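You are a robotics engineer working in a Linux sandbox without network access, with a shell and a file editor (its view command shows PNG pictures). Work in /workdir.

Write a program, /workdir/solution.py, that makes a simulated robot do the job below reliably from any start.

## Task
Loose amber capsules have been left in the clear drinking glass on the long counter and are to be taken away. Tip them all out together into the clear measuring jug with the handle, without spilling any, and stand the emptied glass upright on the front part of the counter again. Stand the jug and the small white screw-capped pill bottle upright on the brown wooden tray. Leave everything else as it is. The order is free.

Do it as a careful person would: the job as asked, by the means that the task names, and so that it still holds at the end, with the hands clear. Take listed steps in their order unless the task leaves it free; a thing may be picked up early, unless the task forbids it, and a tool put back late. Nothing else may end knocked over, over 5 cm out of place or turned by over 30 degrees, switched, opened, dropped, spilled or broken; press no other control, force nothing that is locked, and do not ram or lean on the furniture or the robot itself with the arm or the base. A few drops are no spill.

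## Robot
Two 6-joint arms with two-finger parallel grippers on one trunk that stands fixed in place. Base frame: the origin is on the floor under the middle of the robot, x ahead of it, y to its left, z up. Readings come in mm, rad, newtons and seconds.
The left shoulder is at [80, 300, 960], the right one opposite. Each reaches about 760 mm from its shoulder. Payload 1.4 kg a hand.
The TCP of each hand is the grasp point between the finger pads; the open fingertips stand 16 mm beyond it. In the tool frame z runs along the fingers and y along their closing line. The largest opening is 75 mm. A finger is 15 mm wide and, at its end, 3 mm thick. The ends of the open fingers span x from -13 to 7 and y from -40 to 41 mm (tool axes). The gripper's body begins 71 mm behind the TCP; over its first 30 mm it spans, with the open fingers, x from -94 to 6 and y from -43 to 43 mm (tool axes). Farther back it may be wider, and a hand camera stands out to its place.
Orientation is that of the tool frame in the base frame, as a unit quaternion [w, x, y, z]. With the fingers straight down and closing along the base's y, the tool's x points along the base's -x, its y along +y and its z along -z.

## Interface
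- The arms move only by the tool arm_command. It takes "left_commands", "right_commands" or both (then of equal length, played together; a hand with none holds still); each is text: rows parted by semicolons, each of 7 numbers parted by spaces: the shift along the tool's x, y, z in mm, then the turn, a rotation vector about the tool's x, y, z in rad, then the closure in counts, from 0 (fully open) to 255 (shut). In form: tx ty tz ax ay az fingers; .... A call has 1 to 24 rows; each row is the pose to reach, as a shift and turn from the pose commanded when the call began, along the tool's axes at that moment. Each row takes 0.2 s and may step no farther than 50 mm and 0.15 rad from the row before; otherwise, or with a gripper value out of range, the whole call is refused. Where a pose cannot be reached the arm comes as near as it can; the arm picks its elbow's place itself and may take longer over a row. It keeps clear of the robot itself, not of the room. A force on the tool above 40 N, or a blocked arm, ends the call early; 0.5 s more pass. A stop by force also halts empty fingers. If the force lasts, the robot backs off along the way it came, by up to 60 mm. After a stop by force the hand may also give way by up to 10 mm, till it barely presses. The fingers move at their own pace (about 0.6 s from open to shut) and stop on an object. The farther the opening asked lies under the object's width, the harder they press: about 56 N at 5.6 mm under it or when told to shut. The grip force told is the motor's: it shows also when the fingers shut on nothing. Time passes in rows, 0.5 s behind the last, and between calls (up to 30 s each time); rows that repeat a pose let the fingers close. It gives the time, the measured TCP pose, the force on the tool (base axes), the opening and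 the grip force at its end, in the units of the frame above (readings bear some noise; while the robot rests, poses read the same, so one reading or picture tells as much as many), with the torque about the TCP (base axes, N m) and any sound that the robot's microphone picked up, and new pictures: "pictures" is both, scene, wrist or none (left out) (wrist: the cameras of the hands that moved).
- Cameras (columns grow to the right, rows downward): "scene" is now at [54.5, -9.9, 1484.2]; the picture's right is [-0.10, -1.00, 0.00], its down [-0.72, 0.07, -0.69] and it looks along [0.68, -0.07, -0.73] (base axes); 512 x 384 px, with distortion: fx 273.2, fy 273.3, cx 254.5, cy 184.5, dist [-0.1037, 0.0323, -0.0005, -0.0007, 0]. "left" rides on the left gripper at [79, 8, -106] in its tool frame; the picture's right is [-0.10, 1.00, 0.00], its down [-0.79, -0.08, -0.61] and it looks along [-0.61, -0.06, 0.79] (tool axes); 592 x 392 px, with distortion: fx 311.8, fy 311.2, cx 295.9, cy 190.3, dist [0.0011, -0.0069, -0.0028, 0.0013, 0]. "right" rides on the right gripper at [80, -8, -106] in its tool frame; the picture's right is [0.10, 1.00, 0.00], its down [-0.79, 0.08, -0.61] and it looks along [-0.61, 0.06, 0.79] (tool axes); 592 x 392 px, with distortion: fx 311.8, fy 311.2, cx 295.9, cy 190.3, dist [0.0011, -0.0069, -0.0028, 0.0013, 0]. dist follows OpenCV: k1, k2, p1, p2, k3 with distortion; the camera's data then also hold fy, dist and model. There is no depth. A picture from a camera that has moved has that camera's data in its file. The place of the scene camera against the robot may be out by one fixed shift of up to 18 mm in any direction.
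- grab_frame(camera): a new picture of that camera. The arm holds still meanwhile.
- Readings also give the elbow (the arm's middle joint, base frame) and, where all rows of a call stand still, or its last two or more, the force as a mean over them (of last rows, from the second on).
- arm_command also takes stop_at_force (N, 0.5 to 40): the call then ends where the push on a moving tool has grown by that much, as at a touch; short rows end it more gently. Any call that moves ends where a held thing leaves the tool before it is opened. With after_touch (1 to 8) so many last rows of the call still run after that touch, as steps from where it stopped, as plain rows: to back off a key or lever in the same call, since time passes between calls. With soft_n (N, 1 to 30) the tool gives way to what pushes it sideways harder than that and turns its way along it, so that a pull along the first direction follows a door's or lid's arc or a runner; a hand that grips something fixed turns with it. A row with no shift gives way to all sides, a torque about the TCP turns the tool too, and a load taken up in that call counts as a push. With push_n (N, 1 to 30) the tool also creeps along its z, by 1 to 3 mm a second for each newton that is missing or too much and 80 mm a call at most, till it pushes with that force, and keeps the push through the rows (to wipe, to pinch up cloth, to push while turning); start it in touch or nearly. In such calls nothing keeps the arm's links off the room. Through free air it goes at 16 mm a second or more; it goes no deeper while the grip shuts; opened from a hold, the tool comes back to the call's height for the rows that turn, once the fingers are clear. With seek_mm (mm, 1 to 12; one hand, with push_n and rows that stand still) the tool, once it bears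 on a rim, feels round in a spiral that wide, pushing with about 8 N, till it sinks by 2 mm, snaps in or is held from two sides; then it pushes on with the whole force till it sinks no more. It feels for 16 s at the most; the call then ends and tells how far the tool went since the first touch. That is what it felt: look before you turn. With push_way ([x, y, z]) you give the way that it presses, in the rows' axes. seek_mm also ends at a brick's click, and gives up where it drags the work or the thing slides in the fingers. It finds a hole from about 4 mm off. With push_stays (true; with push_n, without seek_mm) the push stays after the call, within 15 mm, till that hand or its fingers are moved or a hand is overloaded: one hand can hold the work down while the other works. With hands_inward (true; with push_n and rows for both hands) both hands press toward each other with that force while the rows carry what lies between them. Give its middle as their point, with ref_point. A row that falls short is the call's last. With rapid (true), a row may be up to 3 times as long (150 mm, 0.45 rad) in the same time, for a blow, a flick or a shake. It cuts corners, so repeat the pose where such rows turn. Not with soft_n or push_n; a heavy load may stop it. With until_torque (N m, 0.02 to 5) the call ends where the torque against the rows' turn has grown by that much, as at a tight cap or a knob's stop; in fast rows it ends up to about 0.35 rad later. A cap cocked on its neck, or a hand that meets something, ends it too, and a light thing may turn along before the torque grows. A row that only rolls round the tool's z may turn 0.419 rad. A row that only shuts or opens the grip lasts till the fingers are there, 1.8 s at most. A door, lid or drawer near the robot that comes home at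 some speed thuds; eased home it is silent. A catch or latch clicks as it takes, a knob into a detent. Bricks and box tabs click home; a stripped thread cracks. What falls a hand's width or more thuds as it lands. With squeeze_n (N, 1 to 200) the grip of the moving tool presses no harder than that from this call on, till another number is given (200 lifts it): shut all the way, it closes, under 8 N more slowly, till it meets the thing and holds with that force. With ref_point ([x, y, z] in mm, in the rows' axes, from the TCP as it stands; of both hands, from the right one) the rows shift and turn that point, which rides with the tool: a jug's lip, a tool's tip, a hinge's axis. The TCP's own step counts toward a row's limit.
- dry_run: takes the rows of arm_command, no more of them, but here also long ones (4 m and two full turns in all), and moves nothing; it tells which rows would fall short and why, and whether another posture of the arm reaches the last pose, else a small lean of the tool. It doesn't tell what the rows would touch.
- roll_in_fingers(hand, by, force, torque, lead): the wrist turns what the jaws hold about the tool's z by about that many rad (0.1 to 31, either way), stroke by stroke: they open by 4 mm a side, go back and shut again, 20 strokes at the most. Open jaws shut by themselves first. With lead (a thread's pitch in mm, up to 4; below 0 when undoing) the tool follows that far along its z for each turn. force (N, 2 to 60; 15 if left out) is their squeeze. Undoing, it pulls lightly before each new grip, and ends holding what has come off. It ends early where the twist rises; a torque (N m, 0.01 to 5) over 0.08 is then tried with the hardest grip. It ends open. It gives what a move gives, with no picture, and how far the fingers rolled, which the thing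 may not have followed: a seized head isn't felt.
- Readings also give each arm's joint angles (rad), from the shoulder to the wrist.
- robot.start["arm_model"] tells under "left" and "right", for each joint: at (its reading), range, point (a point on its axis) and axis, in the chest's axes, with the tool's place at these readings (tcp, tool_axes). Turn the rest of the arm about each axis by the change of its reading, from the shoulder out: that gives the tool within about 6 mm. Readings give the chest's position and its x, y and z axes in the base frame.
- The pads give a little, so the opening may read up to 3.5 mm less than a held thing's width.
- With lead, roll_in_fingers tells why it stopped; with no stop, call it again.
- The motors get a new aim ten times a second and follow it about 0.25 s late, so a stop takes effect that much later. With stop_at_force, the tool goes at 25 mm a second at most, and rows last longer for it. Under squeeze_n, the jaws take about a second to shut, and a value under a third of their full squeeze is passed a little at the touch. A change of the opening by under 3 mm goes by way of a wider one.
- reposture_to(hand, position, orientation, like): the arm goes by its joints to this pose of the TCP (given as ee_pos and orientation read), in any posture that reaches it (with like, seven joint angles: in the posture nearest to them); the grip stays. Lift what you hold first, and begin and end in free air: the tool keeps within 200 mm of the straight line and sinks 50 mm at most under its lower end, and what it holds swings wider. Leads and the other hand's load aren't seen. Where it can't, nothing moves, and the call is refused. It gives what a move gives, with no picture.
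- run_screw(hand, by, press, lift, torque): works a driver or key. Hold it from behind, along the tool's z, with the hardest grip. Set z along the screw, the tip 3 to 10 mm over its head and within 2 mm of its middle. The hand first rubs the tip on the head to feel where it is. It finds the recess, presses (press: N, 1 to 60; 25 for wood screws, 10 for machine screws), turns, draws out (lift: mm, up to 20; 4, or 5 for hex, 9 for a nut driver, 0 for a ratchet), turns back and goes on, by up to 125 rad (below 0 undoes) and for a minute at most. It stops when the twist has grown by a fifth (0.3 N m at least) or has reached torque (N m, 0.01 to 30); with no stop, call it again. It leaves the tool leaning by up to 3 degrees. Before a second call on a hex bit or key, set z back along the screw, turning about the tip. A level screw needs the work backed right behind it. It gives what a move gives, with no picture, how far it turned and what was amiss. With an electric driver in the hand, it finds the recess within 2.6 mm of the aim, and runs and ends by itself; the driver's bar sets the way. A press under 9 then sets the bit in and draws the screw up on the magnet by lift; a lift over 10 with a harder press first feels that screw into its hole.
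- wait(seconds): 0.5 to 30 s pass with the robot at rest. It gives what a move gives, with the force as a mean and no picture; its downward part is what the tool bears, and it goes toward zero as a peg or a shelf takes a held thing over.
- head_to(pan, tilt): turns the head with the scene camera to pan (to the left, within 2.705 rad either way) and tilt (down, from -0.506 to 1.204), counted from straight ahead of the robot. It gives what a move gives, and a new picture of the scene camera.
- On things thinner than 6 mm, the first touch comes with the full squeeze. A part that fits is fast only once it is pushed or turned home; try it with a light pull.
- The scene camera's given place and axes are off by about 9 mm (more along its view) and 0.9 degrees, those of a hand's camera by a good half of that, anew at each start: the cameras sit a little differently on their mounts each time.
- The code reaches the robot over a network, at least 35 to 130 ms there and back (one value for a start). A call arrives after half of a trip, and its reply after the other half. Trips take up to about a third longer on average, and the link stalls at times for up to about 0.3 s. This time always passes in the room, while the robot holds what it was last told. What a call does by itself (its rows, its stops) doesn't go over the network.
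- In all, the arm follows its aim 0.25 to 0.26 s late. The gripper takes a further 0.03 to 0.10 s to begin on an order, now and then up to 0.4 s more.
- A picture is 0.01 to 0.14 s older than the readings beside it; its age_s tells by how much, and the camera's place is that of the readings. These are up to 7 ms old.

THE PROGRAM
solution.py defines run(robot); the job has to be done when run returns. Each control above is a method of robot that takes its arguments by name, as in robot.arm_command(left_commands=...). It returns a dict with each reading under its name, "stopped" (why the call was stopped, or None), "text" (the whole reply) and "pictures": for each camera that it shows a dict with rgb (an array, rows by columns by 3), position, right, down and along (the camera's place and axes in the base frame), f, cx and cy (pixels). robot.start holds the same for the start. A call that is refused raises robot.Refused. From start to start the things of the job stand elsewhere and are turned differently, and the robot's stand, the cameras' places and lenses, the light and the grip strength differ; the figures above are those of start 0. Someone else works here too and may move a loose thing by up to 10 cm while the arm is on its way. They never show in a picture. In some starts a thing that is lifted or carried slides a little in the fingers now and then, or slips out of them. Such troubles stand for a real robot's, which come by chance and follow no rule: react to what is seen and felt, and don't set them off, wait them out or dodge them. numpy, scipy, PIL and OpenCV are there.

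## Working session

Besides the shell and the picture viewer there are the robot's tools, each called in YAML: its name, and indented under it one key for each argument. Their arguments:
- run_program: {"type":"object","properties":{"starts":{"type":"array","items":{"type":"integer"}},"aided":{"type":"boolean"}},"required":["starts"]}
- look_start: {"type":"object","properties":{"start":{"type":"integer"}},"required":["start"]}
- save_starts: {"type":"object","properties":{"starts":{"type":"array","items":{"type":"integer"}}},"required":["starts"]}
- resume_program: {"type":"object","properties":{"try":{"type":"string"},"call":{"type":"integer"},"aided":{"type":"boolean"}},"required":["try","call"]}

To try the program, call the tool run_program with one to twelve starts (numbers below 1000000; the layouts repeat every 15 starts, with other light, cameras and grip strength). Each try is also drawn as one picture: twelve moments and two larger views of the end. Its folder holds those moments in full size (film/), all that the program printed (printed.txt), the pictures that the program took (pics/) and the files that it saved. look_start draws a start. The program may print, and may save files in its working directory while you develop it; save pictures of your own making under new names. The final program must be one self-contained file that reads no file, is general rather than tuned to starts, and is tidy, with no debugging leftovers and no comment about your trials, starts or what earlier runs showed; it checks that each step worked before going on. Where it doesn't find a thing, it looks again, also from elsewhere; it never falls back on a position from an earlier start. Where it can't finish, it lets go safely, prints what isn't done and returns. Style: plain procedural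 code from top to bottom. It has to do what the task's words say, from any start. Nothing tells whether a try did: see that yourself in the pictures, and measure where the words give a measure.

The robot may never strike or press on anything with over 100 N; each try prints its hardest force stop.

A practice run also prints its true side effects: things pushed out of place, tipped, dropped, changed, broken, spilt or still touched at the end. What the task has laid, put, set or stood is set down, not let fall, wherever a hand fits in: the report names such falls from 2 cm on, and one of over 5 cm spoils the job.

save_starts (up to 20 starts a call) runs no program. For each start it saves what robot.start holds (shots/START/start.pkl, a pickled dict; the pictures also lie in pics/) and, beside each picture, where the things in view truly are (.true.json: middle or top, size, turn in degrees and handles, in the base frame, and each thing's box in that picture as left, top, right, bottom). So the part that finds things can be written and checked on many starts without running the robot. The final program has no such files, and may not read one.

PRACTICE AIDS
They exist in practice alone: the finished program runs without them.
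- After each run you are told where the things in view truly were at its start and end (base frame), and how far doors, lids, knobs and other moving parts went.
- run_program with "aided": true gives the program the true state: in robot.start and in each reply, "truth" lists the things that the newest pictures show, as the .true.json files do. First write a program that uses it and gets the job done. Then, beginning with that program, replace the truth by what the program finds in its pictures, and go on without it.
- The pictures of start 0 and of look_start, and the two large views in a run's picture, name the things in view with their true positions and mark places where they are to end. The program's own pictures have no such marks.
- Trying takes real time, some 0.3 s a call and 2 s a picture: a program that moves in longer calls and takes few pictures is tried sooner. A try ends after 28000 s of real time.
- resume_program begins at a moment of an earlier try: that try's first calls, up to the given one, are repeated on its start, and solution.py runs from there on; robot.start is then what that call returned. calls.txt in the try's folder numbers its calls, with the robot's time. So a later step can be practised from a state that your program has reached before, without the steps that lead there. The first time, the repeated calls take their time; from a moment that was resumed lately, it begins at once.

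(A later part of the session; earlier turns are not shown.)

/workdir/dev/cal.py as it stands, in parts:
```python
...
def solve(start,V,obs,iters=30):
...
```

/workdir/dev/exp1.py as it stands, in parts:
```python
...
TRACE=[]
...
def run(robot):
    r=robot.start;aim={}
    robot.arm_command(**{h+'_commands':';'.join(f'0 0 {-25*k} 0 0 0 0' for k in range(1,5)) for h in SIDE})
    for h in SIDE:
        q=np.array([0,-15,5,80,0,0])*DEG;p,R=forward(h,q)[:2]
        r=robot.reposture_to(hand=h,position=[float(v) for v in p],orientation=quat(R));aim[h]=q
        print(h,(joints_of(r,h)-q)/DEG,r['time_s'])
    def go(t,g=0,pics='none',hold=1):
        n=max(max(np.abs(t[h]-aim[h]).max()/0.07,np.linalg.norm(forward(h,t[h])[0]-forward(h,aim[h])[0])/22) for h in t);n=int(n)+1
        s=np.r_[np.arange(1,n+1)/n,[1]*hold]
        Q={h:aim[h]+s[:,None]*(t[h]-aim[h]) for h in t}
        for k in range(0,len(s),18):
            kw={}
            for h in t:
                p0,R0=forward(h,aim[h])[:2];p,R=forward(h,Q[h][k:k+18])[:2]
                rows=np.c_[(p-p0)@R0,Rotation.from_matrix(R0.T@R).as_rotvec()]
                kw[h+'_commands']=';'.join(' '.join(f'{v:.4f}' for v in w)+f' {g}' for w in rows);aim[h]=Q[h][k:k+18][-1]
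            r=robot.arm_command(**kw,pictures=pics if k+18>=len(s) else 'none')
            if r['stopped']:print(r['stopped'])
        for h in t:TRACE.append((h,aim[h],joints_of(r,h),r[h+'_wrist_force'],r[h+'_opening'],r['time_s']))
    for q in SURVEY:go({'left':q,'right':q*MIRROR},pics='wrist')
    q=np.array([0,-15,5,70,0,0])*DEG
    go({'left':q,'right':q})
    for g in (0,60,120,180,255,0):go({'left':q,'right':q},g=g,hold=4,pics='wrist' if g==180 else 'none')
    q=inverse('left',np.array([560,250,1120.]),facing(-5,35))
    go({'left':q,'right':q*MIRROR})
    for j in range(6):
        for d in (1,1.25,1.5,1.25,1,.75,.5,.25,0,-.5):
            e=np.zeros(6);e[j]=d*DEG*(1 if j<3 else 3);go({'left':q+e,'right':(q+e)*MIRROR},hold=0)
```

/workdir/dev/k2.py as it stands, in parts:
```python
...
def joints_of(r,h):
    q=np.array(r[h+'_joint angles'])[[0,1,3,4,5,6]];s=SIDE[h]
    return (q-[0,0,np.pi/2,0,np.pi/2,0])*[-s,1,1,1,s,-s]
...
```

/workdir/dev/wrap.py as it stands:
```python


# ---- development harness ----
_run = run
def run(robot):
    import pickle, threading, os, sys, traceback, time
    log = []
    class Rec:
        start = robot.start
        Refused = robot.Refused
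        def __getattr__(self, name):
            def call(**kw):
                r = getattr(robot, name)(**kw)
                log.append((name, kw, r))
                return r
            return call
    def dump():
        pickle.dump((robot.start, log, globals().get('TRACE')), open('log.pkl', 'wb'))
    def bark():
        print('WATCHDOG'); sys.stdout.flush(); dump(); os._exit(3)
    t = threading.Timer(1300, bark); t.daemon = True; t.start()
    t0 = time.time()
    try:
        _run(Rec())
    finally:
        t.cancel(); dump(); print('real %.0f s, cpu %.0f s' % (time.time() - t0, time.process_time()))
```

```bash
cd /workdir/dev
cat > p1.py <<'EOF'
"""Tip the capsules from the glass into the jug, then stand the jug and the pill bottle on the tray.

The arms first look over the counter and calibrate themselves from those pictures. Things are
found by matching their outlines to the edges in the hand cameras' pictures, and are looked at
again before and after every grasp. Lengths are in mm, angles in rad unless they are times DEG.
"""
from types import SimpleNamespace

import cv2
import numpy as np
from scipy.spatial.transform import Rotation

DEG = np.pi / 180
UP = np.array([0.0, 0.0, 1.0])
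SIDE = {"left": 1, "right": -1}
OTHER = {"left": "right", "right": "left"}


class Trouble(Exception):
    """A step did not work."""


# ---------------------------------------------------------------- the arms
# Joint angles are counted from: upper arm upright, forearm and fingers straight ahead.

UPPER_ARM, FOREARM, WRIST = 264.0, (245.0, 60.0), 74.0
WRIST_TO_TCP = np.array([44.0, 0.0, 166.3])
JOINT_LOW = np.array([-2.5, -1.535, -1.535, -1.535, -1.535, -2.059])
JOINT_HIGH = np.array([2.5, 2.059, 1.483, 1.535, 1.535, 2.059])
MIRROR = {"left": np.ones(6), "right": np.array([-1, 1, 1, 1, -1, -1])}


def turn(axis, angle):
    """Rotation matrices about x, y or z (axis 0, 1 or 2)."""
    m = np.zeros(np.shape(angle) + (3, 3))
    i, j = (axis + 1) % 3, (axis + 2) % 3
    m[..., axis, axis] = 1
    m[..., i, i] = m[..., j, j] = np.cos(angle)
    m[..., j, i] = np.sin(angle)
    m[..., i, j] = -np.sin(angle)
    return m


def spin(vector):
    return Rotation.from_rotvec(vector).as_matrix()


def length(v):
    return np.linalg.norm(v, axis=-1)


def unit(v):
    return v / (length(v)[..., None] + 1e-12)


def apply(R, v):
    return (R @ np.asarray(v, float)[..., None])[..., 0]


def facing(heading, pitch, roll=0.0):
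    """Tool axes for fingers that point along heading and pitch downwards, the camera underneath."""
    return turn(2, heading) @ turn(1, pitch + np.pi / 2) @ turn(2, roll)


def forward(hand, q):
    """TCP, tool axes, and a point on and the axis of each joint."""
    r1 = turn(2, q[..., 0])
    r2 = r1 @ turn(1, q[..., 1])
    r3 = r2 @ turn(1, q[..., 2])
    r4 = r3 @ turn(1, q[..., 3])
    R = r4 @ facing(q[..., 4], 0.0, q[..., 5])
    base = np.broadcast_to([60.0, 300.0 * SIDE[hand], 960.0], r1.shape[:-1])
    shoulder = base + 20 * r1[..., 0]
    elbow = shoulder + UPPER_ARM * r2[..., 2]
    fore = elbow + FOREARM[0] * r3[..., 0] + FOREARM[1] * r3[..., 2]
    wrist = fore + WRIST * r4[..., 0]
    points = np.stack([base, shoulder, elbow, fore, wrist, wrist], -2)
    axes = np.stack([r1[..., 2], r1[..., 1], r1[..., 1], r1[..., 1], r4[..., 2], R[..., 2]], -2)
    return wrist + R @ WRIST_TO_TCP, R, points, axes


def inverse(hand, p, R):
    """Joint angles for a tool pose, NaN where it is out of reach."""
    w = p - R @ WRIST_TO_TCP - [60.0, 300.0 * SIDE[hand], 960.0]
    q1 = np.arctan2(w[..., 1], w[..., 0])
    local = turn(2, -q1) @ R
    slope = np.arctan2(-local[..., 2, 2], local[..., 0, 2])
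    q5 = np.arcsin(np.clip(local[..., 1, 2], -1, 1))
    q6 = np.arctan2(local[..., 1, 0], local[..., 1, 1])
    ahead = length(w[..., :2]) - 20 - WRIST * np.cos(slope)
    above = w[..., 2] + WRIST * np.sin(slope)
    a, b, c = UPPER_ARM, np.hypot(*FOREARM), np.hypot(ahead, above)
    with np.errstate(invalid="ignore"):
        q2 = np.arctan2(ahead, above) - np.arccos((a * a + c * c - b * b) / (2 * a * c))
        q3 = np.arccos((c * c - a * a - b * b) / (2 * a * b)) - np.arctan2(*FOREARM)
    return np.stack([q1, q2, q3, slope - q2 - q3, q5, q6], -1)


def slack(q):
    """How far the joints are from their limits and the elbow from being straight."""
    room = np.minimum(np.minimum(q - JOINT_LOW, JOINT_HIGH - q).min(-1), q[..., 2] + 1.05)
    return np.nan_to_num(room, nan=-1.0)


def read_joints(reply, hand):
    q = np.array(reply[hand + "_joint angles"])[[0, 1, 3, 4, 5, 6]]
    return (q - [0, 0, np.pi / 2, 0, np.pi / 2, 0]) * [-1, 1, 1, 1, 1, -1] * MIRROR[hand]


def bend(hand, q):
    """How much the joints give, behind their motors, under the arm's own weight."""
    p, R, points, axes = forward(hand, q)
    centres = np.vstack([(points[:-1] + points[1:]) / 2, p + R @ [-44, 0, -100]])
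    weights = np.outer([0, 1.5, 1.0, 0.5, 0.4, 0.6], -9.81 * UP)
    torques = [np.cross(centres[j:] - points[j], weights[j:]).sum(0) @ axes[j] / 1000 for j in range(6)]
    return np.array(torques) * [0, 0.05, 0.05, 0.6, 0.6, 0] * DEG


def true_joints(state, hand, reply=None):
    q = read_joints(reply or state.reply, hand)
    return q + state.errors[hand][:6] + bend(hand, q)


def tool_pose(state, hand, reply=None):
    return forward(hand, true_joints(state, hand, reply))[:2]


# Balls (x, y, z, radius) in the tool's axes; a finger's y counts from its inner face.
FINGER_BALLS = np.array([[-2, 2, 9, 7], [-5, 2, -3, 10], [-10, 3, -18, 13], [-9, 7, -38, 14], [-32, 6, -36, 13],
                         [-9, 12, -58, 16], [-35, 12, -58, 16], [-60, 12, -60, 15], [-83, 12, -66, 15]], float)
BODY_BALLS = np.array([[x, y, -85, 20] for x in (-12, -44, -76) for y in (-40, -14, 14, 40)]
                      + [[-44, 0, z, 33] for z in (-115, -145, -175)]
                      + [[x, 0, -119, 11] for x in (0, 20, 40, 60)], float)


def arm_balls(hand, q, opening):
    """Centres and radii of balls that cover the arm: fingers, gripper, camera, then the links."""
    p, R, points, axes = forward(hand, q)
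    finger = FINGER_BALLS + [0, opening / 2, 0, 0]
    balls = np.vstack([finger, finger * [1, -1, 1, 1], BODY_BALLS, [87, 8 * SIDE[hand], -114, 17]])
    steps = np.linspace(0, 1, 5)[:, None]
    links = [points[..., j, None, :] * (1 - steps) + points[..., j + 1, None, :] * steps for j in (1, 2)]
    motor = points[..., 4, None, :] + 62 * axes[..., 4, None, :]
    centres = np.concatenate([p[..., None, :] + balls[:, :3] @ np.swapaxes(R, -1, -2), motor] + links, -2)
    return centres, np.r_[balls[:, 3], [45.0] * 11]


# ---------------------------------------------------------------- cameras and self-calibration

FINGERTIP = np.array([4.0, 1.5, 15.0])
FINGER_CORNERS = [np.array([[6, 0, 16], [6, 4, 16], [-10, 0, 16], [-31, 0, -17], [6, 9, -17], [6, 0, -17]], float),
                  np.array([[-31, 0, -17], [6, 9, -17], [6, 0, -17], [-57, 0, -42], [6, 25, -52], [6, 25, -70],
                            [6, 0, -70], [-57, 0, -70]], float)]
PALM_CORNERS = np.array([[x, y, z] for x in (6, -94) for y in (-45, 45) for z in (-63, -85)], float)


def camera_axes(picture):
    return Rotation.from_matrix(np.column_stack([picture[k] for k in ("right", "down", "along")])).as_matrix()


def nominal_mount(start, hand):
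    """The hand camera's given place and axes in the tool's axes."""
    p, R = forward(hand, read_joints(start, hand))[:2]
    picture = start["pictures"][hand]
    return (picture["position"] - p) @ R, R.T @ camera_axes(picture)


def mount(state, hand):
    place, axes = state.mounts[hand]
    return place + state.errors[hand][6:9], spin(state.errors[hand][9:]) @ axes


def camera_pose(state, hand, reply):
    p, R = tool_pose(state, hand, reply)
    place, axes = mount(state, hand)
    return p + R @ place, R @ axes


def lens_matrix(picture):
    return np.array([[picture["f"], 0, picture["cx"]], [0, picture["fy"], picture["cy"]], [0, 0, 1]])


def new_view(hand, picture, reply):
    """A picture, freed of its distortion, with the readings that go with it."""
    K = lens_matrix(picture)
    rgb = cv2.undistort(np.ascontiguousarray(picture["rgb"]), K, np.array(picture["dist"], float))
    return SimpleNamespace(hand=hand, rgb=rgb, reply=reply, focal=np.diag(K)[:2], middle=K[:2, 2])


def pixels(view, local):
    """Pixels of points that are given in the camera's axes."""
    return local[..., :2] / np.maximum(local[..., 2:], 1.0) * view.focal + view.middle


def project(view, points):
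    return pixels(view, (points - view.place) @ view.axes)


def cross_matrix(v):
    return np.cross(np.eye(3), v[..., None, :])


def pixel_slopes(view, local):
    """How the pixels of points change with the points, in the camera's axes."""
    depth = np.maximum(local[:, 2], 50.0)[:, None]
    slopes = np.concatenate([np.eye(2) / depth[..., None], (-local[:, :2] / depth ** 2)[..., None]], 2)
    return slopes * view.focal[:, None]


def fingertip_points(opening):
    return (FINGERTIP + [0, opening / 2, 0]) * np.array([[1, 1, 1], [1, -1, 1]])


def fingertip_pixels(state, views):
    """Where one camera sees the tips of its open fingers, which are dark in all of its pictures."""
    grey = np.max([v.rgb.mean(2) for v in views], 0).astype(np.float32)
    place, axes = state.mounts[views[0].hand]
    tips = []
    for u, v in pixels(views[0], (fingertip_points(75) - place) @ axes).astype(int):
        window = cv2.resize(grey[v - 45:v + 45, u - 45:u + 45], None, fx=4, fy=4)
        dark = window < np.percentile(window, [3, 70]).mean()
        labels, boxes = cv2.connectedComponentsWithStats(dark.astype(np.uint8))[1:3]
        rows, columns = np.nonzero(labels == 1 + boxes[1:, cv2.CC_STAT_AREA].argmax())
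        tip = np.array([columns[rows < rows.min() + 12].mean(), rows.min()])
        tips.append((tip + 0.5) / 4 - 0.5 + [u - 45, v - 45])
    return np.array(tips)


def feature_tracks(views, posed):
    """Rows of (view, track, column, row) for spots that several pictures show.

    Once the views are posed, only spots that agree with their poses are paired."""
    parent = {}

    def root(node):
        while parent.setdefault(node, node) != node:
            node = parent[node]
        return node

    for i, a in enumerate(views):
        for j, b in enumerate(views[:i]):
            rays_a = np.c_[(a.spots - a.middle) / a.focal, np.ones(len(a.spots))] @ a.axes.T
            rays_b = np.c_[(b.spots - b.middle) / b.focal, np.ones(len(b.spots))] @ b.axes.T
            miss = np.abs(unit(np.cross(b.place - a.place, rays_a)) @ unit(rays_b).T)
            unlike = np.sqrt(np.maximum(2 - 2 * a.looks @ b.looks.T, 0)) + (miss > (0.012 if posed else 0.14))
            best, two = unlike.argmin(1), np.partition(unlike, 1, axis=1)
            mutual = unlike.argmin(0)[best] == np.arange(len(best))
            pairs = np.flatnonzero(mutual & (two[:, 0] < 0.8 * two[:, 1]) & (two[:, 0] < 0.45))
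            if not posed and len(pairs) >= 12:
                agree = cv2.findEssentialMat(a.spots[pairs], b.spots[best[pairs]],
                                             np.vstack([np.c_[np.diag(a.focal), a.middle], UP]),
                                             cv2.USAC_MAGSAC, 0.999, 1.0)[1]
                pairs = pairs[:0] if agree is None else pairs[agree.ravel() > 0]
            if len(pairs) >= (5 if posed else 12):
                for k in pairs:
                    parent[root((i, k))] = root((j, best[k]))
    groups = {}
    for node in list(parent):
        groups.setdefault(root(node), []).append(node)
    tracks = [g for g in groups.values() if len({i for i, k in g}) == len(g)]
    return np.array([(i, n, *views[i].spots[k]) for n, g in enumerate(tracks) for i, k in g]).reshape(-1, 4)


def adjust(state, views, tracks, tips, widest):
    """Bundle adjustment of each arm's six joint offsets and its camera's shift and turn on its mount.

    Every view also gets a small error of its own. Returns the number of sightings that agree."""
    seen_in, track, seen_at = tracks[:, 0].astype(int), tracks[:, 1].astype(int), tracks[:, 2:]
    n_views, n_tracks = len(views), track.max() + 1
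    arm_spread = np.r_[np.array([1.5, 0.4, 0.4, 2.5, 1.5, 2.0]) * DEG, [5.0] * 3, [0.4 * DEG] * 3]
    spread = np.r_[arm_spread, arm_spread, np.tile([0.5] * 3 + [0.12 * DEG] * 3, n_views)]
    x = np.r_[state.errors["left"], state.errors["right"], np.zeros(6 * n_views)]
    first = {"left": 0, "right": 12}
    state.errors = {hand: x[k:k + 12] for hand, k in first.items()}
    spots = None
    for step in range(22):
        chain = np.eye(6 * n_views, len(x), 24)
        for i, view in enumerate(views):
            own, k = x[24 + 6 * i:30 + 6 * i], first[view.hand]
            place, axes = camera_pose(state, view.hand, view.reply)
            view.place, view.axes = place + own[:3], spin(own[3:]) @ axes
            R, points, joint_axes = forward(view.hand, true_joints(state, view.hand, view.reply))[1:]
            chain[6 * i:6 * i + 6, k:k + 12] = np.block([[np.cross(joint_axes, place - points).T, R, 0 * R],
                                                         [joint_axes.T, 0 * R, R]])
        places = np.array([v.place for v in views])[seen_in]
        axes = np.array([v.axes for v in views])[seen_in]
        if spots is None:
            rays = unit(apply(axes, np.c_[(seen_at - views[0].middle) / views[0].focal, np.ones(len(track))]))
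            across = np.eye(3) * 1.001 - rays[:, :, None] * rays[:, None, :]
            lhs, rhs = np.zeros((n_tracks, 3, 3)), np.zeros((n_tracks, 3))
            np.add.at(lhs, track, across)
            np.add.at(rhs, track, apply(across, places + 600 * rays))
            spots = apply(np.linalg.inv(lhs), rhs)
        local = apply(np.swapaxes(axes, 1, 2), spots[track] - places)
        miss = seen_at - pixels(views[0], local)
        weight = (local[:, 2] > 80) / (max(0.6, widest * 0.75 ** step) ** 2 + length(miss) ** 2)
        by_spot = pixel_slopes(views[0], local) @ np.swapaxes(axes, 1, 2)
        slopes = np.concatenate([-by_spot, by_spot @ cross_matrix(spots[track] - places), by_spot, miss[..., None]], 2)
        products = np.swapaxes(slopes, 1, 2) @ slopes * weight[:, None, None]
        of_view, of_spot = np.zeros((n_views, 10, 10)), np.zeros((n_tracks, 10, 10))
        np.add.at(of_view, seen_in, products)
        np.add.at(of_spot, track, products)
        coupling = np.zeros((n_tracks, n_views, 6, 3))
        coupling[track, seen_in] = products[:, :6, 6:9]
        coupling = coupling.reshape(n_tracks, -1, 3)
        loose = np.linalg.inv(of_spot[:, 6:9, 6:9] + 1e-6 * np.eye(3))
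        lhs = -np.tensordot(coupling @ loose, coupling, ([0, 2], [0, 2]))
        rhs = of_view[:, :6, 9].ravel() - apply(coupling @ loose, of_spot[:, 6:9, 9]).sum(0)
        for i in range(n_views):
            lhs[6 * i:6 * i + 6, 6 * i:6 * i + 6] += of_view[i, :6, :6]
        lhs, rhs = chain.T @ lhs @ chain + np.diag(spread ** -2), chain.T @ rhs - x / spread ** 2
        for hand, k in first.items():
            place, axes = mount(state, hand)
            reach = fingertip_points(state.widest[hand]) - place
            by_tip = pixel_slopes(views[0], reach @ axes) @ axes.T
            slopes = np.concatenate([-by_tip, by_tip @ cross_matrix(reach)], 2).reshape(4, 6)
            lhs[k + 6:k + 12, k + 6:k + 12] += slopes.T @ slopes / 0.4 ** 2
            rhs[k + 6:k + 12] += slopes.T @ (tips[hand] - pixels(views[0], reach @ axes)).ravel() / 0.4 ** 2
        change = np.linalg.solve(lhs, rhs)
        x += change
        spots += apply(loose, of_spot[:, 6:9, 9] - (chain @ change) @ coupling)
    return np.bincount(seen_in, length(miss) < 1, n_views)


def calibrate(state, views):
    """Find the errors of both arms and cameras from pictures of the same room."""
    sift = cv2.SIFT_create(contrastThreshold=0.012, enable_precise_upscale=True)
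    tips = {}
    for hand in SIDE:
        own = [v for v in views if v.hand == hand]
        tips[hand] = fingertip_pixels(state, own)
        gripper = (np.max([v.rgb.mean(2) for v in own], 0) < 110).astype(np.uint8)
        for view in own:
            points, looks = sift.detectAndCompute(cv2.cvtColor(view.rgb, cv2.COLOR_RGB2GRAY),
                                                  1 - cv2.dilate(gripper, np.ones((11, 11))))
            view.spots = np.array([p.pt for p in points])
            view.looks = np.sqrt(looks / looks.sum(1, keepdims=True))
            view.place, view.axes = camera_pose(state, hand, view.reply)
    for posed, widest in ((False, 15.0), (True, 4.0), (True, 2.0)):
        tracks = feature_tracks(views, posed)
        if len(tracks) < 100:
            return False
        agreeing = adjust(state, views, tracks, tips, widest)
    state.agreeing = agreeing
    return all(np.median([n for n, v in zip(agreeing, views) if v.hand == hand]) >= 25 for hand in SIDE)
EOF
cat > tc.py <<'EOF'
from p1 import *
import pickle,time,sys
np.set_printoptions(precision=2,suppress=True,linewidth=170)
def mk(st):
    return SimpleNamespace(reply=st,errors={h:np.zeros(12) for h in SIDE},mounts={h:nominal_mount(st,h) for h in SIDE},widest={h:75. for h in SIDE})
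u=np.r_[[1/DEG]*6,1,1,1,[1/DEG]*3]
if __name__=='__main__':
  for s in (0,2,12,13):
    st,log,T=pickle.load(open(f'../runs/005_start{s}/log.pkl','rb'))
    S=mk(st);V=[new_view(h,r['pictures'][h],r) for n,kw,r in log for h in SIDE if h in r['pictures']]
    t=time.time();print(s,calibrate(S,V[:12]),S.agreeing,round(time.time()-t,1))
    for h in SIDE:print('  ',S.errors[h]*u)
    pickle.dump((S,V),open(f'../tmp/S{s}.pkl','wb'))
  st,log=pickle.load(open('../runs/004_start9/log.pkl','rb'))
  V=[new_view(h,r['pictures'][h],r) for h,r in log if h!='scene']
  for k in range(3):
    S=mk(st);print(calibrate(S,V[k::3]),S.agreeing)
    for h in SIDE:print('  ',S.errors[h]*u)
EOF
timeout 500 python3 tc.py
```

```text
0 True [112.  96.  80.  66. 106.  65. 169. 164. 121.  76. 104.  72.] 9.6
   [ 1.96  0.1   0.39  2.61 -1.77 -1.49 -3.2  -2.38 -2.45 -0.29  0.25 -0.08]
   [ 2.25 -0.35 -0.08 -1.19 -1.69 -1.25  0.06  1.3  -1.4  -0.12 -0.71 -0.05]
2 True [102. 126.  71.  72.  81.  65. 151. 148. 120. 110. 108.  68.] 9.3
   [ -1.11  -0.02  -0.4   -1.89  -0.92  -1.59  -0.36   1.09 -12.34   0.56   0.22  -0.39]
   [ -1.17  -0.43   0.44   1.3   -0.27   0.94 -10.58  -0.66   7.63  -0.2   -0.1   -0.2 ]
12 True [110.  91.  78.  64.  88.  87. 139. 155. 114. 106. 103.  70.] 8.5
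   [ 1.45 -0.47  0.21  3.72 -2.31 -2.19 -3.67 -3.38  1.4   0.09 -0.16  0.04]
   [ 1.22 -0.42  0.26  1.68 -0.84  2.14 -4.45 -0.2   4.37  0.27 -0.1   0.11]
13 True [ 88. 102.  62.  80.  91. 101. 135. 171.  77. 104.  85.  99.] 9.4
   [ 1.71 -0.07  0.7   1.51 -2.38  1.63 -4.63  3.42  2.2  -0.15  0.3   0.01]
   [ 0.26  0.13  0.17 -0.54  2.85  3.68 -1.51 -1.1   3.14 -0.18 -0.02 -0.23]
True [203. 196. 250. 252. 151. 148. 211. 228. 255. 176. 176. 135. 213. 157. 130. 162. 185. 173. 222. 204. 148.]
   [ 1.99  0.23 -0.21  2.56 -0.53 -0.77  2.35 -1.4  -0.53 -0.28  0.08 -0.33]
   [ 0.94 -0.41  0.51 -1.24  1.24 -2.39  0.39  0.45 -1.58 -0.45 -0.31  0.35]
True [228. 196. 189.  12. 145. 134. 287. 183. 209. 220. 222. 255. 256. 216. 134. 213. 134. 160. 258. 221. 187.]
   [ 1.73 -0.13 -0.04  2.61 -0.29 -0.77  2.43 -1.29 -1.07 -0.26  0.2  -0.23]
   [ 1.01 -0.46  0.43 -1.07  1.39 -2.38  0.3   0.8  -1.19 -0.4  -0.38  0.49]
True [181. 156. 182. 119. 153. 167. 189.  86.  95. 156. 253. 193. 107. 111. 205. 193. 113. 245. 153. 158.]
   [ 1.67 -0.38  0.46  2.32 -0.37 -1.15  2.1  -1.27 -0.65 -0.29  0.18 -0.14]
   [ 1.07 -0.16 -0.1  -0.8   1.21 -2.28  0.67  0.49 -1.86 -0.42 -0.4   0.31]
```

```bash
cd /workdir; ls; ls dev tmp runs; cat dev/p1.py
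```

```text
dev
pics
runs
shots
solution.py
start0
tmp
dev:
__pycache__
ba1.py
ba2.py
ba3.py
cal.py
cal2.py
cam.py
edg.py
exp1.py
k2.py
kin.py
mont.py
mv.py
p1.py
t1.py
t2.py
t3.py
t4.py
t5.py
t6.py
t7.py
t8.py
tc.py
wrap.py

runs:
002_start0
003_start0
004_start0
004_start6
004_start9
005_start0
005_start12
005_start13
005_start2

tmp:
S0.pkl
S12.pkl
S13.pkl
S2.pkl
ba9.pkl
cal9.pkl
m.png
m0.png
m1.png
m2.png
obs9.pkl
p_bottle.png
p_glass.png
p_jug.png
z.png
"""Tip the capsules from the glass into the jug, then stand the jug and the pill bottle on the tray.

The arms first look over the counter and calibrate themselves from those pictures. Things are
found by matching their outlines to the edges in the hand cameras' pictures, and are looked at
again before and after every grasp. Lengths are in mm, angles in rad unless they are times DEG.
"""
from types import SimpleNamespace

import cv2
import numpy as np
from scipy.spatial.transform import Rotation

DEG = np.pi / 180
UP = np.array([0.0, 0.0, 1.0])
SIDE = {"left": 1, "right": -1}
OTHER = {"left": "right", "right": "left"}


class Trouble(Exception):
    """A step did not work."""


# ---------------------------------------------------------------- the arms
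# Joint angles are counted from: upper arm upright, forearm and fingers straight ahead.

UPPER_ARM, FOREARM, WRIST = 264.0, (245.0, 60.0), 74.0
WRIST_TO_TCP = np.array([44.0, 0.0, 166.3])
JOINT_LOW = np.array([-2.5, -1.535, -1.535, -1.535, -1.535, -2.059])
JOINT_HIGH = np.array([2.5, 2.059, 1.483, 1.535, 1.535, 2.059])
MIRROR = {"left": np.ones(6), "right": np.array([-1, 1, 1, 1, -1, -1])}


def turn(axis, angle):
    """Rotation matrices about x, y or z (axis 0, 1 or 2)."""
    m = np.zeros(np.shape(angle) + (3, 3))
    i, j = (axis + 1) % 3, (axis + 2) % 3
    m[..., axis, axis] = 1
    m[..., i, i] = m[..., j, j] = np.cos(angle)
    m[..., j, i] = np.sin(angle)
    m[..., i, j] = -np.sin(angle)
    return m


def spin(vector):
    return Rotation.from_rotvec(vector).as_matrix()


def length(v):
    return np.linalg.norm(v, axis=-1)


def unit(v):
    return v / (length(v)[..., None] + 1e-12)


def apply(R, v):
    return (R @ np.asarray(v, float)[..., None])[..., 0]


def facing(heading, pitch, roll=0.0):
    """Tool axes for fingers that point along heading and pitch downwards, the camera underneath."""
    return turn(2, heading) @ turn(1, pitch + np.pi / 2) @ turn(2, roll)


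def forward(hand, q):
    """TCP, tool axes, and a point on and the axis of each joint."""
    r1 = turn(2, q[..., 0])
    r2 = r1 @ turn(1, q[..., 1])
    r3 = r2 @ turn(1, q[..., 2])
    r4 = r3 @ turn(1, q[..., 3])
    R = r4 @ facing(q[..., 4], 0.0, q[..., 5])
    base = np.broadcast_to([60.0, 300.0 * SIDE[hand], 960.0], r1.shape[:-1])
    shoulder = base + 20 * r1[..., 0]
    elbow = shoulder + UPPER_ARM * r2[..., 2]
    fore = elbow + FOREARM[0] * r3[..., 0] + FOREARM[1] * r3[..., 2]
    wrist = fore + WRIST * r4[..., 0]
    points = np.stack([base, shoulder, elbow, fore, wrist, wrist], -2)
    axes = np.stack([r1[..., 2], r1[..., 1], r1[..., 1], r1[..., 1], r4[..., 2], R[..., 2]], -2)
    return wrist + R @ WRIST_TO_TCP, R, points, axes


def inverse(hand, p, R):
    """Joint angles for a tool pose, NaN where it is out of reach."""
    w = p - R @ WRIST_TO_TCP - [60.0, 300.0 * SIDE[hand], 960.0]
    q1 = np.arctan2(w[..., 1], w[..., 0])
    local = turn(2, -q1) @ R
    slope = np.arctan2(-local[..., 2, 2], local[..., 0, 2])
    q5 = np.arcsin(np.clip(local[..., 1, 2], -1, 1))
    q6 = np.arctan2(local[..., 1, 0], local[..., 1, 1])
    ahead = length(w[..., :2]) - 20 - WRIST * np.cos(slope)
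    above = w[..., 2] + WRIST * np.sin(slope)
    a, b, c = UPPER_ARM, np.hypot(*FOREARM), np.hypot(ahead, above)
    with np.errstate(invalid="ignore"):
        q2 = np.arctan2(ahead, above) - np.arccos((a * a + c * c - b * b) / (2 * a * c))
        q3 = np.arccos((c * c - a * a - b * b) / (2 * a * b)) - np.arctan2(*FOREARM)
    return np.stack([q1, q2, q3, slope - q2 - q3, q5, q6], -1)


def slack(q):
    """How far the joints are from their limits and the elbow from being straight."""
    room = np.minimum(np.minimum(q - JOINT_LOW, JOINT_HIGH - q).min(-1), q[..., 2] + 1.05)
    return np.nan_to_num(room, nan=-1.0)


def read_joints(reply, hand):
    q = np.array(reply[hand + "_joint angles"])[[0, 1, 3, 4, 5, 6]]
    return (q - [0, 0, np.pi / 2, 0, np.pi / 2, 0]) * [-1, 1, 1, 1, 1, -1] * MIRROR[hand]


def bend(hand, q):
    """How much the joints give, behind their motors, under the arm's own weight."""
    p, R, points, axes = forward(hand, q)
    centres = np.vstack([(points[:-1] + points[1:]) / 2, p + R @ [-44, 0, -100]])
    weights = np.outer([0, 1.5, 1.0, 0.5, 0.4, 0.6], -9.81 * UP)
    torques = [np.cross(centres[j:] - points[j], weights[j:]).sum(0) @ axes[j] / 1000 for j in range(6)]
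    return np.array(torques) * [0, 0.05, 0.05, 0.6, 0.6, 0] * DEG


def true_joints(state, hand, reply=None):
    q = read_joints(reply or state.reply, hand)
    return q + state.errors[hand][:6] + bend(hand, q)


def tool_pose(state, hand, reply=None):
    return forward(hand, true_joints(state, hand, reply))[:2]


# Balls (x, y, z, radius) in the tool's axes; a finger's y counts from its inner face.
FINGER_BALLS = np.array([[-2, 2, 9, 7], [-5, 2, -3, 10], [-10, 3, -18, 13], [-9, 7, -38, 14], [-32, 6, -36, 13],
                         [-9, 12, -58, 16], [-35, 12, -58, 16], [-60, 12, -60, 15], [-83, 12, -66, 15]], float)
BODY_BALLS = np.array([[x, y, -85, 20] for x in (-12, -44, -76) for y in (-40, -14, 14, 40)]
                      + [[-44, 0, z, 33] for z in (-115, -145, -175)]
                      + [[x, 0, -119, 11] for x in (0, 20, 40, 60)], float)


def arm_balls(hand, q, opening):
    """Centres and radii of balls that cover the arm: fingers, gripper, camera, then the links."""
    p, R, points, axes = forward(hand, q)
    finger = FINGER_BALLS + [0, opening / 2, 0, 0]
    balls = np.vstack([finger, finger * [1, -1, 1, 1], BODY_BALLS, [87, 8 * SIDE[hand], -114, 17]])
    steps = np.linspace(0, 1, 5)[:, None]
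    links = [points[..., j, None, :] * (1 - steps) + points[..., j + 1, None, :] * steps for j in (1, 2)]
    motor = points[..., 4, None, :] + 62 * axes[..., 4, None, :]
    centres = np.concatenate([p[..., None, :] + balls[:, :3] @ np.swapaxes(R, -1, -2), motor] + links, -2)
    return centres, np.r_[balls[:, 3], [45.0] * 11]


# ---------------------------------------------------------------- cameras and self-calibration

FINGERTIP = np.array([4.0, 1.5, 15.0])
FINGER_CORNERS = [np.array([[6, 0, 16], [6, 4, 16], [-10, 0, 16], [-31, 0, -17], [6, 9, -17], [6, 0, -17]], float),
                  np.array([[-31, 0, -17], [6, 9, -17], [6, 0, -17], [-57, 0, -42], [6, 25, -52], [6, 25, -70],
                            [6, 0, -70], [-57, 0, -70]], float)]
PALM_CORNERS = np.array([[x, y, z] for x in (6, -94) for y in (-45, 45) for z in (-63, -85)], float)


def camera_axes(picture):
    return Rotation.from_matrix(np.column_stack([picture[k] for k in ("right", "down", "along")])).as_matrix()


def nominal_mount(start, hand):
    """The hand camera's given place and axes in the tool's axes."""
    p, R = forward(hand, read_joints(start, hand))[:2]
    picture = start["pictures"][hand]
    return (picture["position"] - p) @ R, R.T @ camera_axes(picture)


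def mount(state, hand):
    place, axes = state.mounts[hand]
    return place + state.errors[hand][6:9], spin(state.errors[hand][9:]) @ axes


def camera_pose(state, hand, reply):
    p, R = tool_pose(state, hand, reply)
    place, axes = mount(state, hand)
    return p + R @ place, R @ axes


def lens_matrix(picture):
    return np.array([[picture["f"], 0, picture["cx"]], [0, picture["fy"], picture["cy"]], [0, 0, 1]])


def new_view(hand, picture, reply):
    """A picture, freed of its distortion, with the readings that go with it."""
    K = lens_matrix(picture)
    rgb = cv2.undistort(np.ascontiguousarray(picture["rgb"]), K, np.array(picture["dist"], float))
    return SimpleNamespace(hand=hand, rgb=rgb, reply=reply, focal=np.diag(K)[:2], middle=K[:2, 2])


def pixels(view, local):
    """Pixels of points that are given in the camera's axes."""
    return local[..., :2] / np.maximum(local[..., 2:], 1.0) * view.focal + view.middle


def project(view, points):
    return pixels(view, (points - view.place) @ view.axes)


def cross_matrix(v):
    return np.cross(np.eye(3), v[..., None, :])


def pixel_slopes(view, local):
    """How the pixels of points change with the points, in the camera's axes."""
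    depth = np.maximum(local[:, 2], 50.0)[:, None]
    slopes = np.concatenate([np.eye(2) / depth[..., None], (-local[:, :2] / depth ** 2)[..., None]], 2)
    return slopes * view.focal[:, None]


def fingertip_points(opening):
    return (FINGERTIP + [0, opening / 2, 0]) * np.array([[1, 1, 1], [1, -1, 1]])


def fingertip_pixels(state, views):
    """Where one camera sees the tips of its open fingers, which are dark in all of its pictures."""
    grey = np.max([v.rgb.mean(2) for v in views], 0).astype(np.float32)
    place, axes = state.mounts[views[0].hand]
    tips = []
    for u, v in pixels(views[0], (fingertip_points(75) - place) @ axes).astype(int):
        window = cv2.resize(grey[v - 45:v + 45, u - 45:u + 45], None, fx=4, fy=4)
        dark = window < np.percentile(window, [3, 70]).mean()
        labels, boxes = cv2.connectedComponentsWithStats(dark.astype(np.uint8))[1:3]
        rows, columns = np.nonzero(labels == 1 + boxes[1:, cv2.CC_STAT_AREA].argmax())
        tip = np.array([columns[rows < rows.min() + 12].mean(), rows.min()])
        tips.append((tip + 0.5) / 4 - 0.5 + [u - 45, v - 45])
    return np.array(tips)


def feature_tracks(views, posed):
    """Rows of (view, track, column, row) for spots that several pictures show.

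    Once the views are posed, only spots that agree with their poses are paired."""
    parent = {}

    def root(node):
        while parent.setdefault(node, node) != node:
            node = parent[node]
        return node

    for i, a in enumerate(views):
        for j, b in enumerate(views[:i]):
            rays_a = np.c_[(a.spots - a.middle) / a.focal, np.ones(len(a.spots))] @ a.axes.T
            rays_b = np.c_[(b.spots - b.middle) / b.focal, np.ones(len(b.spots))] @ b.axes.T
            miss = np.abs(unit(np.cross(b.place - a.place, rays_a)) @ unit(rays_b).T)
            unlike = np.sqrt(np.maximum(2 - 2 * a.looks @ b.looks.T, 0)) + (miss > (0.012 if posed else 0.14))
            best, two = unlike.argmin(1), np.partition(unlike, 1, axis=1)
            mutual = unlike.argmin(0)[best] == np.arange(len(best))
            pairs = np.flatnonzero(mutual & (two[:, 0] < 0.8 * two[:, 1]) & (two[:, 0] < 0.45))
            if not posed and len(pairs) >= 12:
                agree = cv2.findEssentialMat(a.spots[pairs], b.spots[best[pairs]],
                                             np.vstack([np.c_[np.diag(a.focal), a.middle], UP]),
                                             cv2.USAC_MAGSAC, 0.999, 1.0)[1]
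                pairs = pairs[:0] if agree is None else pairs[agree.ravel() > 0]
            if len(pairs) >= (5 if posed else 12):
                for k in pairs:
                    parent[root((i, k))] = root((j, best[k]))
    groups = {}
    for node in list(parent):
        groups.setdefault(root(node), []).append(node)
    tracks = [g for g in groups.values() if len({i for i, k in g}) == len(g)]
    return np.array([(i, n, *views[i].spots[k]) for n, g in enumerate(tracks) for i, k in g]).reshape(-1, 4)


def adjust(state, views, tracks, tips, widest):
    """Bundle adjustment of each arm's six joint offsets and its camera's shift and turn on its mount.

    Every view also gets a small error of its own. Returns the number of sightings that agree."""
    seen_in, track, seen_at = tracks[:, 0].astype(int), tracks[:, 1].astype(int), tracks[:, 2:]
    n_views, n_tracks = len(views), track.max() + 1
    arm_spread = np.r_[np.array([1.5, 0.4, 0.4, 2.5, 1.5, 2.0]) * DEG, [5.0] * 3, [0.4 * DEG] * 3]
    spread = np.r_[arm_spread, arm_spread, np.tile([0.5] * 3 + [0.12 * DEG] * 3, n_views)]
    x = np.r_[state.errors["left"], state.errors["right"], np.zeros(6 * n_views)]
    first = {"left": 0, "right": 12}
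    state.errors = {hand: x[k:k + 12] for hand, k in first.items()}
    spots = None
    for step in range(22):
        chain = np.eye(6 * n_views, len(x), 24)
        for i, view in enumerate(views):
            own, k = x[24 + 6 * i:30 + 6 * i], first[view.hand]
            place, axes = camera_pose(state, view.hand, view.reply)
            view.place, view.axes = place + own[:3], spin(own[3:]) @ axes
            R, points, joint_axes = forward(view.hand, true_joints(state, view.hand, view.reply))[1:]
            chain[6 * i:6 * i + 6, k:k + 12] = np.block([[np.cross(joint_axes, place - points).T, R, 0 * R],
                                                         [joint_axes.T, 0 * R, R]])
        places = np.array([v.place for v in views])[seen_in]
        axes = np.array([v.axes for v in views])[seen_in]
        if spots is None:
            rays = unit(apply(axes, np.c_[(seen_at - views[0].middle) / views[0].focal, np.ones(len(track))]))
            across = np.eye(3) * 1.001 - rays[:, :, None] * rays[:, None, :]
            lhs, rhs = np.zeros((n_tracks, 3, 3)), np.zeros((n_tracks, 3))
            np.add.at(lhs, track, across)
            np.add.at(rhs, track, apply(across, places + 600 * rays))
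            spots = apply(np.linalg.inv(lhs), rhs)
        local = apply(np.swapaxes(axes, 1, 2), spots[track] - places)
        miss = seen_at - pixels(views[0], local)
        weight = (local[:, 2] > 80) / (max(0.6, widest * 0.75 ** step) ** 2 + length(miss) ** 2)
        by_spot = pixel_slopes(views[0], local) @ np.swapaxes(axes, 1, 2)
        slopes = np.concatenate([-by_spot, by_spot @ cross_matrix(spots[track] - places), by_spot, miss[..., None]], 2)
        products = np.swapaxes(slopes, 1, 2) @ slopes * weight[:, None, None]
        of_view, of_spot = np.zeros((n_views, 10, 10)), np.zeros((n_tracks, 10, 10))
        np.add.at(of_view, seen_in, products)
        np.add.at(of_spot, track, products)
        coupling = np.zeros((n_tracks, n_views, 6, 3))
        coupling[track, seen_in] = products[:, :6, 6:9]
        coupling = coupling.reshape(n_tracks, -1, 3)
        loose = np.linalg.inv(of_spot[:, 6:9, 6:9] + 1e-6 * np.eye(3))
        lhs = -np.tensordot(coupling @ loose, coupling, ([0, 2], [0, 2]))
        rhs = of_view[:, :6, 9].ravel() - apply(coupling @ loose, of_spot[:, 6:9, 9]).sum(0)
        for i in range(n_views):
            lhs[6 * i:6 * i + 6, 6 * i:6 * i + 6] += of_view[i, :6, :6]
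        lhs, rhs = chain.T @ lhs @ chain + np.diag(spread ** -2), chain.T @ rhs - x / spread ** 2
        for hand, k in first.items():
            place, axes = mount(state, hand)
            reach = fingertip_points(state.widest[hand]) - place
            by_tip = pixel_slopes(views[0], reach @ axes) @ axes.T
            slopes = np.concatenate([-by_tip, by_tip @ cross_matrix(reach)], 2).reshape(4, 6)
            lhs[k + 6:k + 12, k + 6:k + 12] += slopes.T @ slopes / 0.4 ** 2
            rhs[k + 6:k + 12] += slopes.T @ (tips[hand] - pixels(views[0], reach @ axes)).ravel() / 0.4 ** 2
        change = np.linalg.solve(lhs, rhs)
        x += change
        spots += apply(loose, of_spot[:, 6:9, 9] - (chain @ change) @ coupling)
    return np.bincount(seen_in, length(miss) < 1, n_views)


def calibrate(state, views):
    """Find the errors of both arms and cameras from pictures of the same room."""
    sift = cv2.SIFT_create(contrastThreshold=0.012, enable_precise_upscale=True)
    tips = {}
    for hand in SIDE:
        own = [v for v in views if v.hand == hand]
        tips[hand] = fingertip_pixels(state, own)
        gripper = (np.max([v.rgb.mean(2) for v in own], 0) < 110).astype(np.uint8)
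        for view in own:
            points, looks = sift.detectAndCompute(cv2.cvtColor(view.rgb, cv2.COLOR_RGB2GRAY),
                                                  1 - cv2.dilate(gripper, np.ones((11, 11))))
            view.spots = np.array([p.pt for p in points])
            view.looks = np.sqrt(looks / looks.sum(1, keepdims=True))
            view.place, view.axes = camera_pose(state, hand, view.reply)
    for posed, widest in ((False, 15.0), (True, 4.0), (True, 2.0)):
        tracks = feature_tracks(views, posed)
        if len(tracks) < 100:
            return False
        agreeing = adjust(state, views, tracks, tips, widest)
    state.agreeing = agreeing
    return all(np.median([n for n, v in zip(agreeing, views) if v.hand == hand]) >= 25 for hand in SIDE)
```

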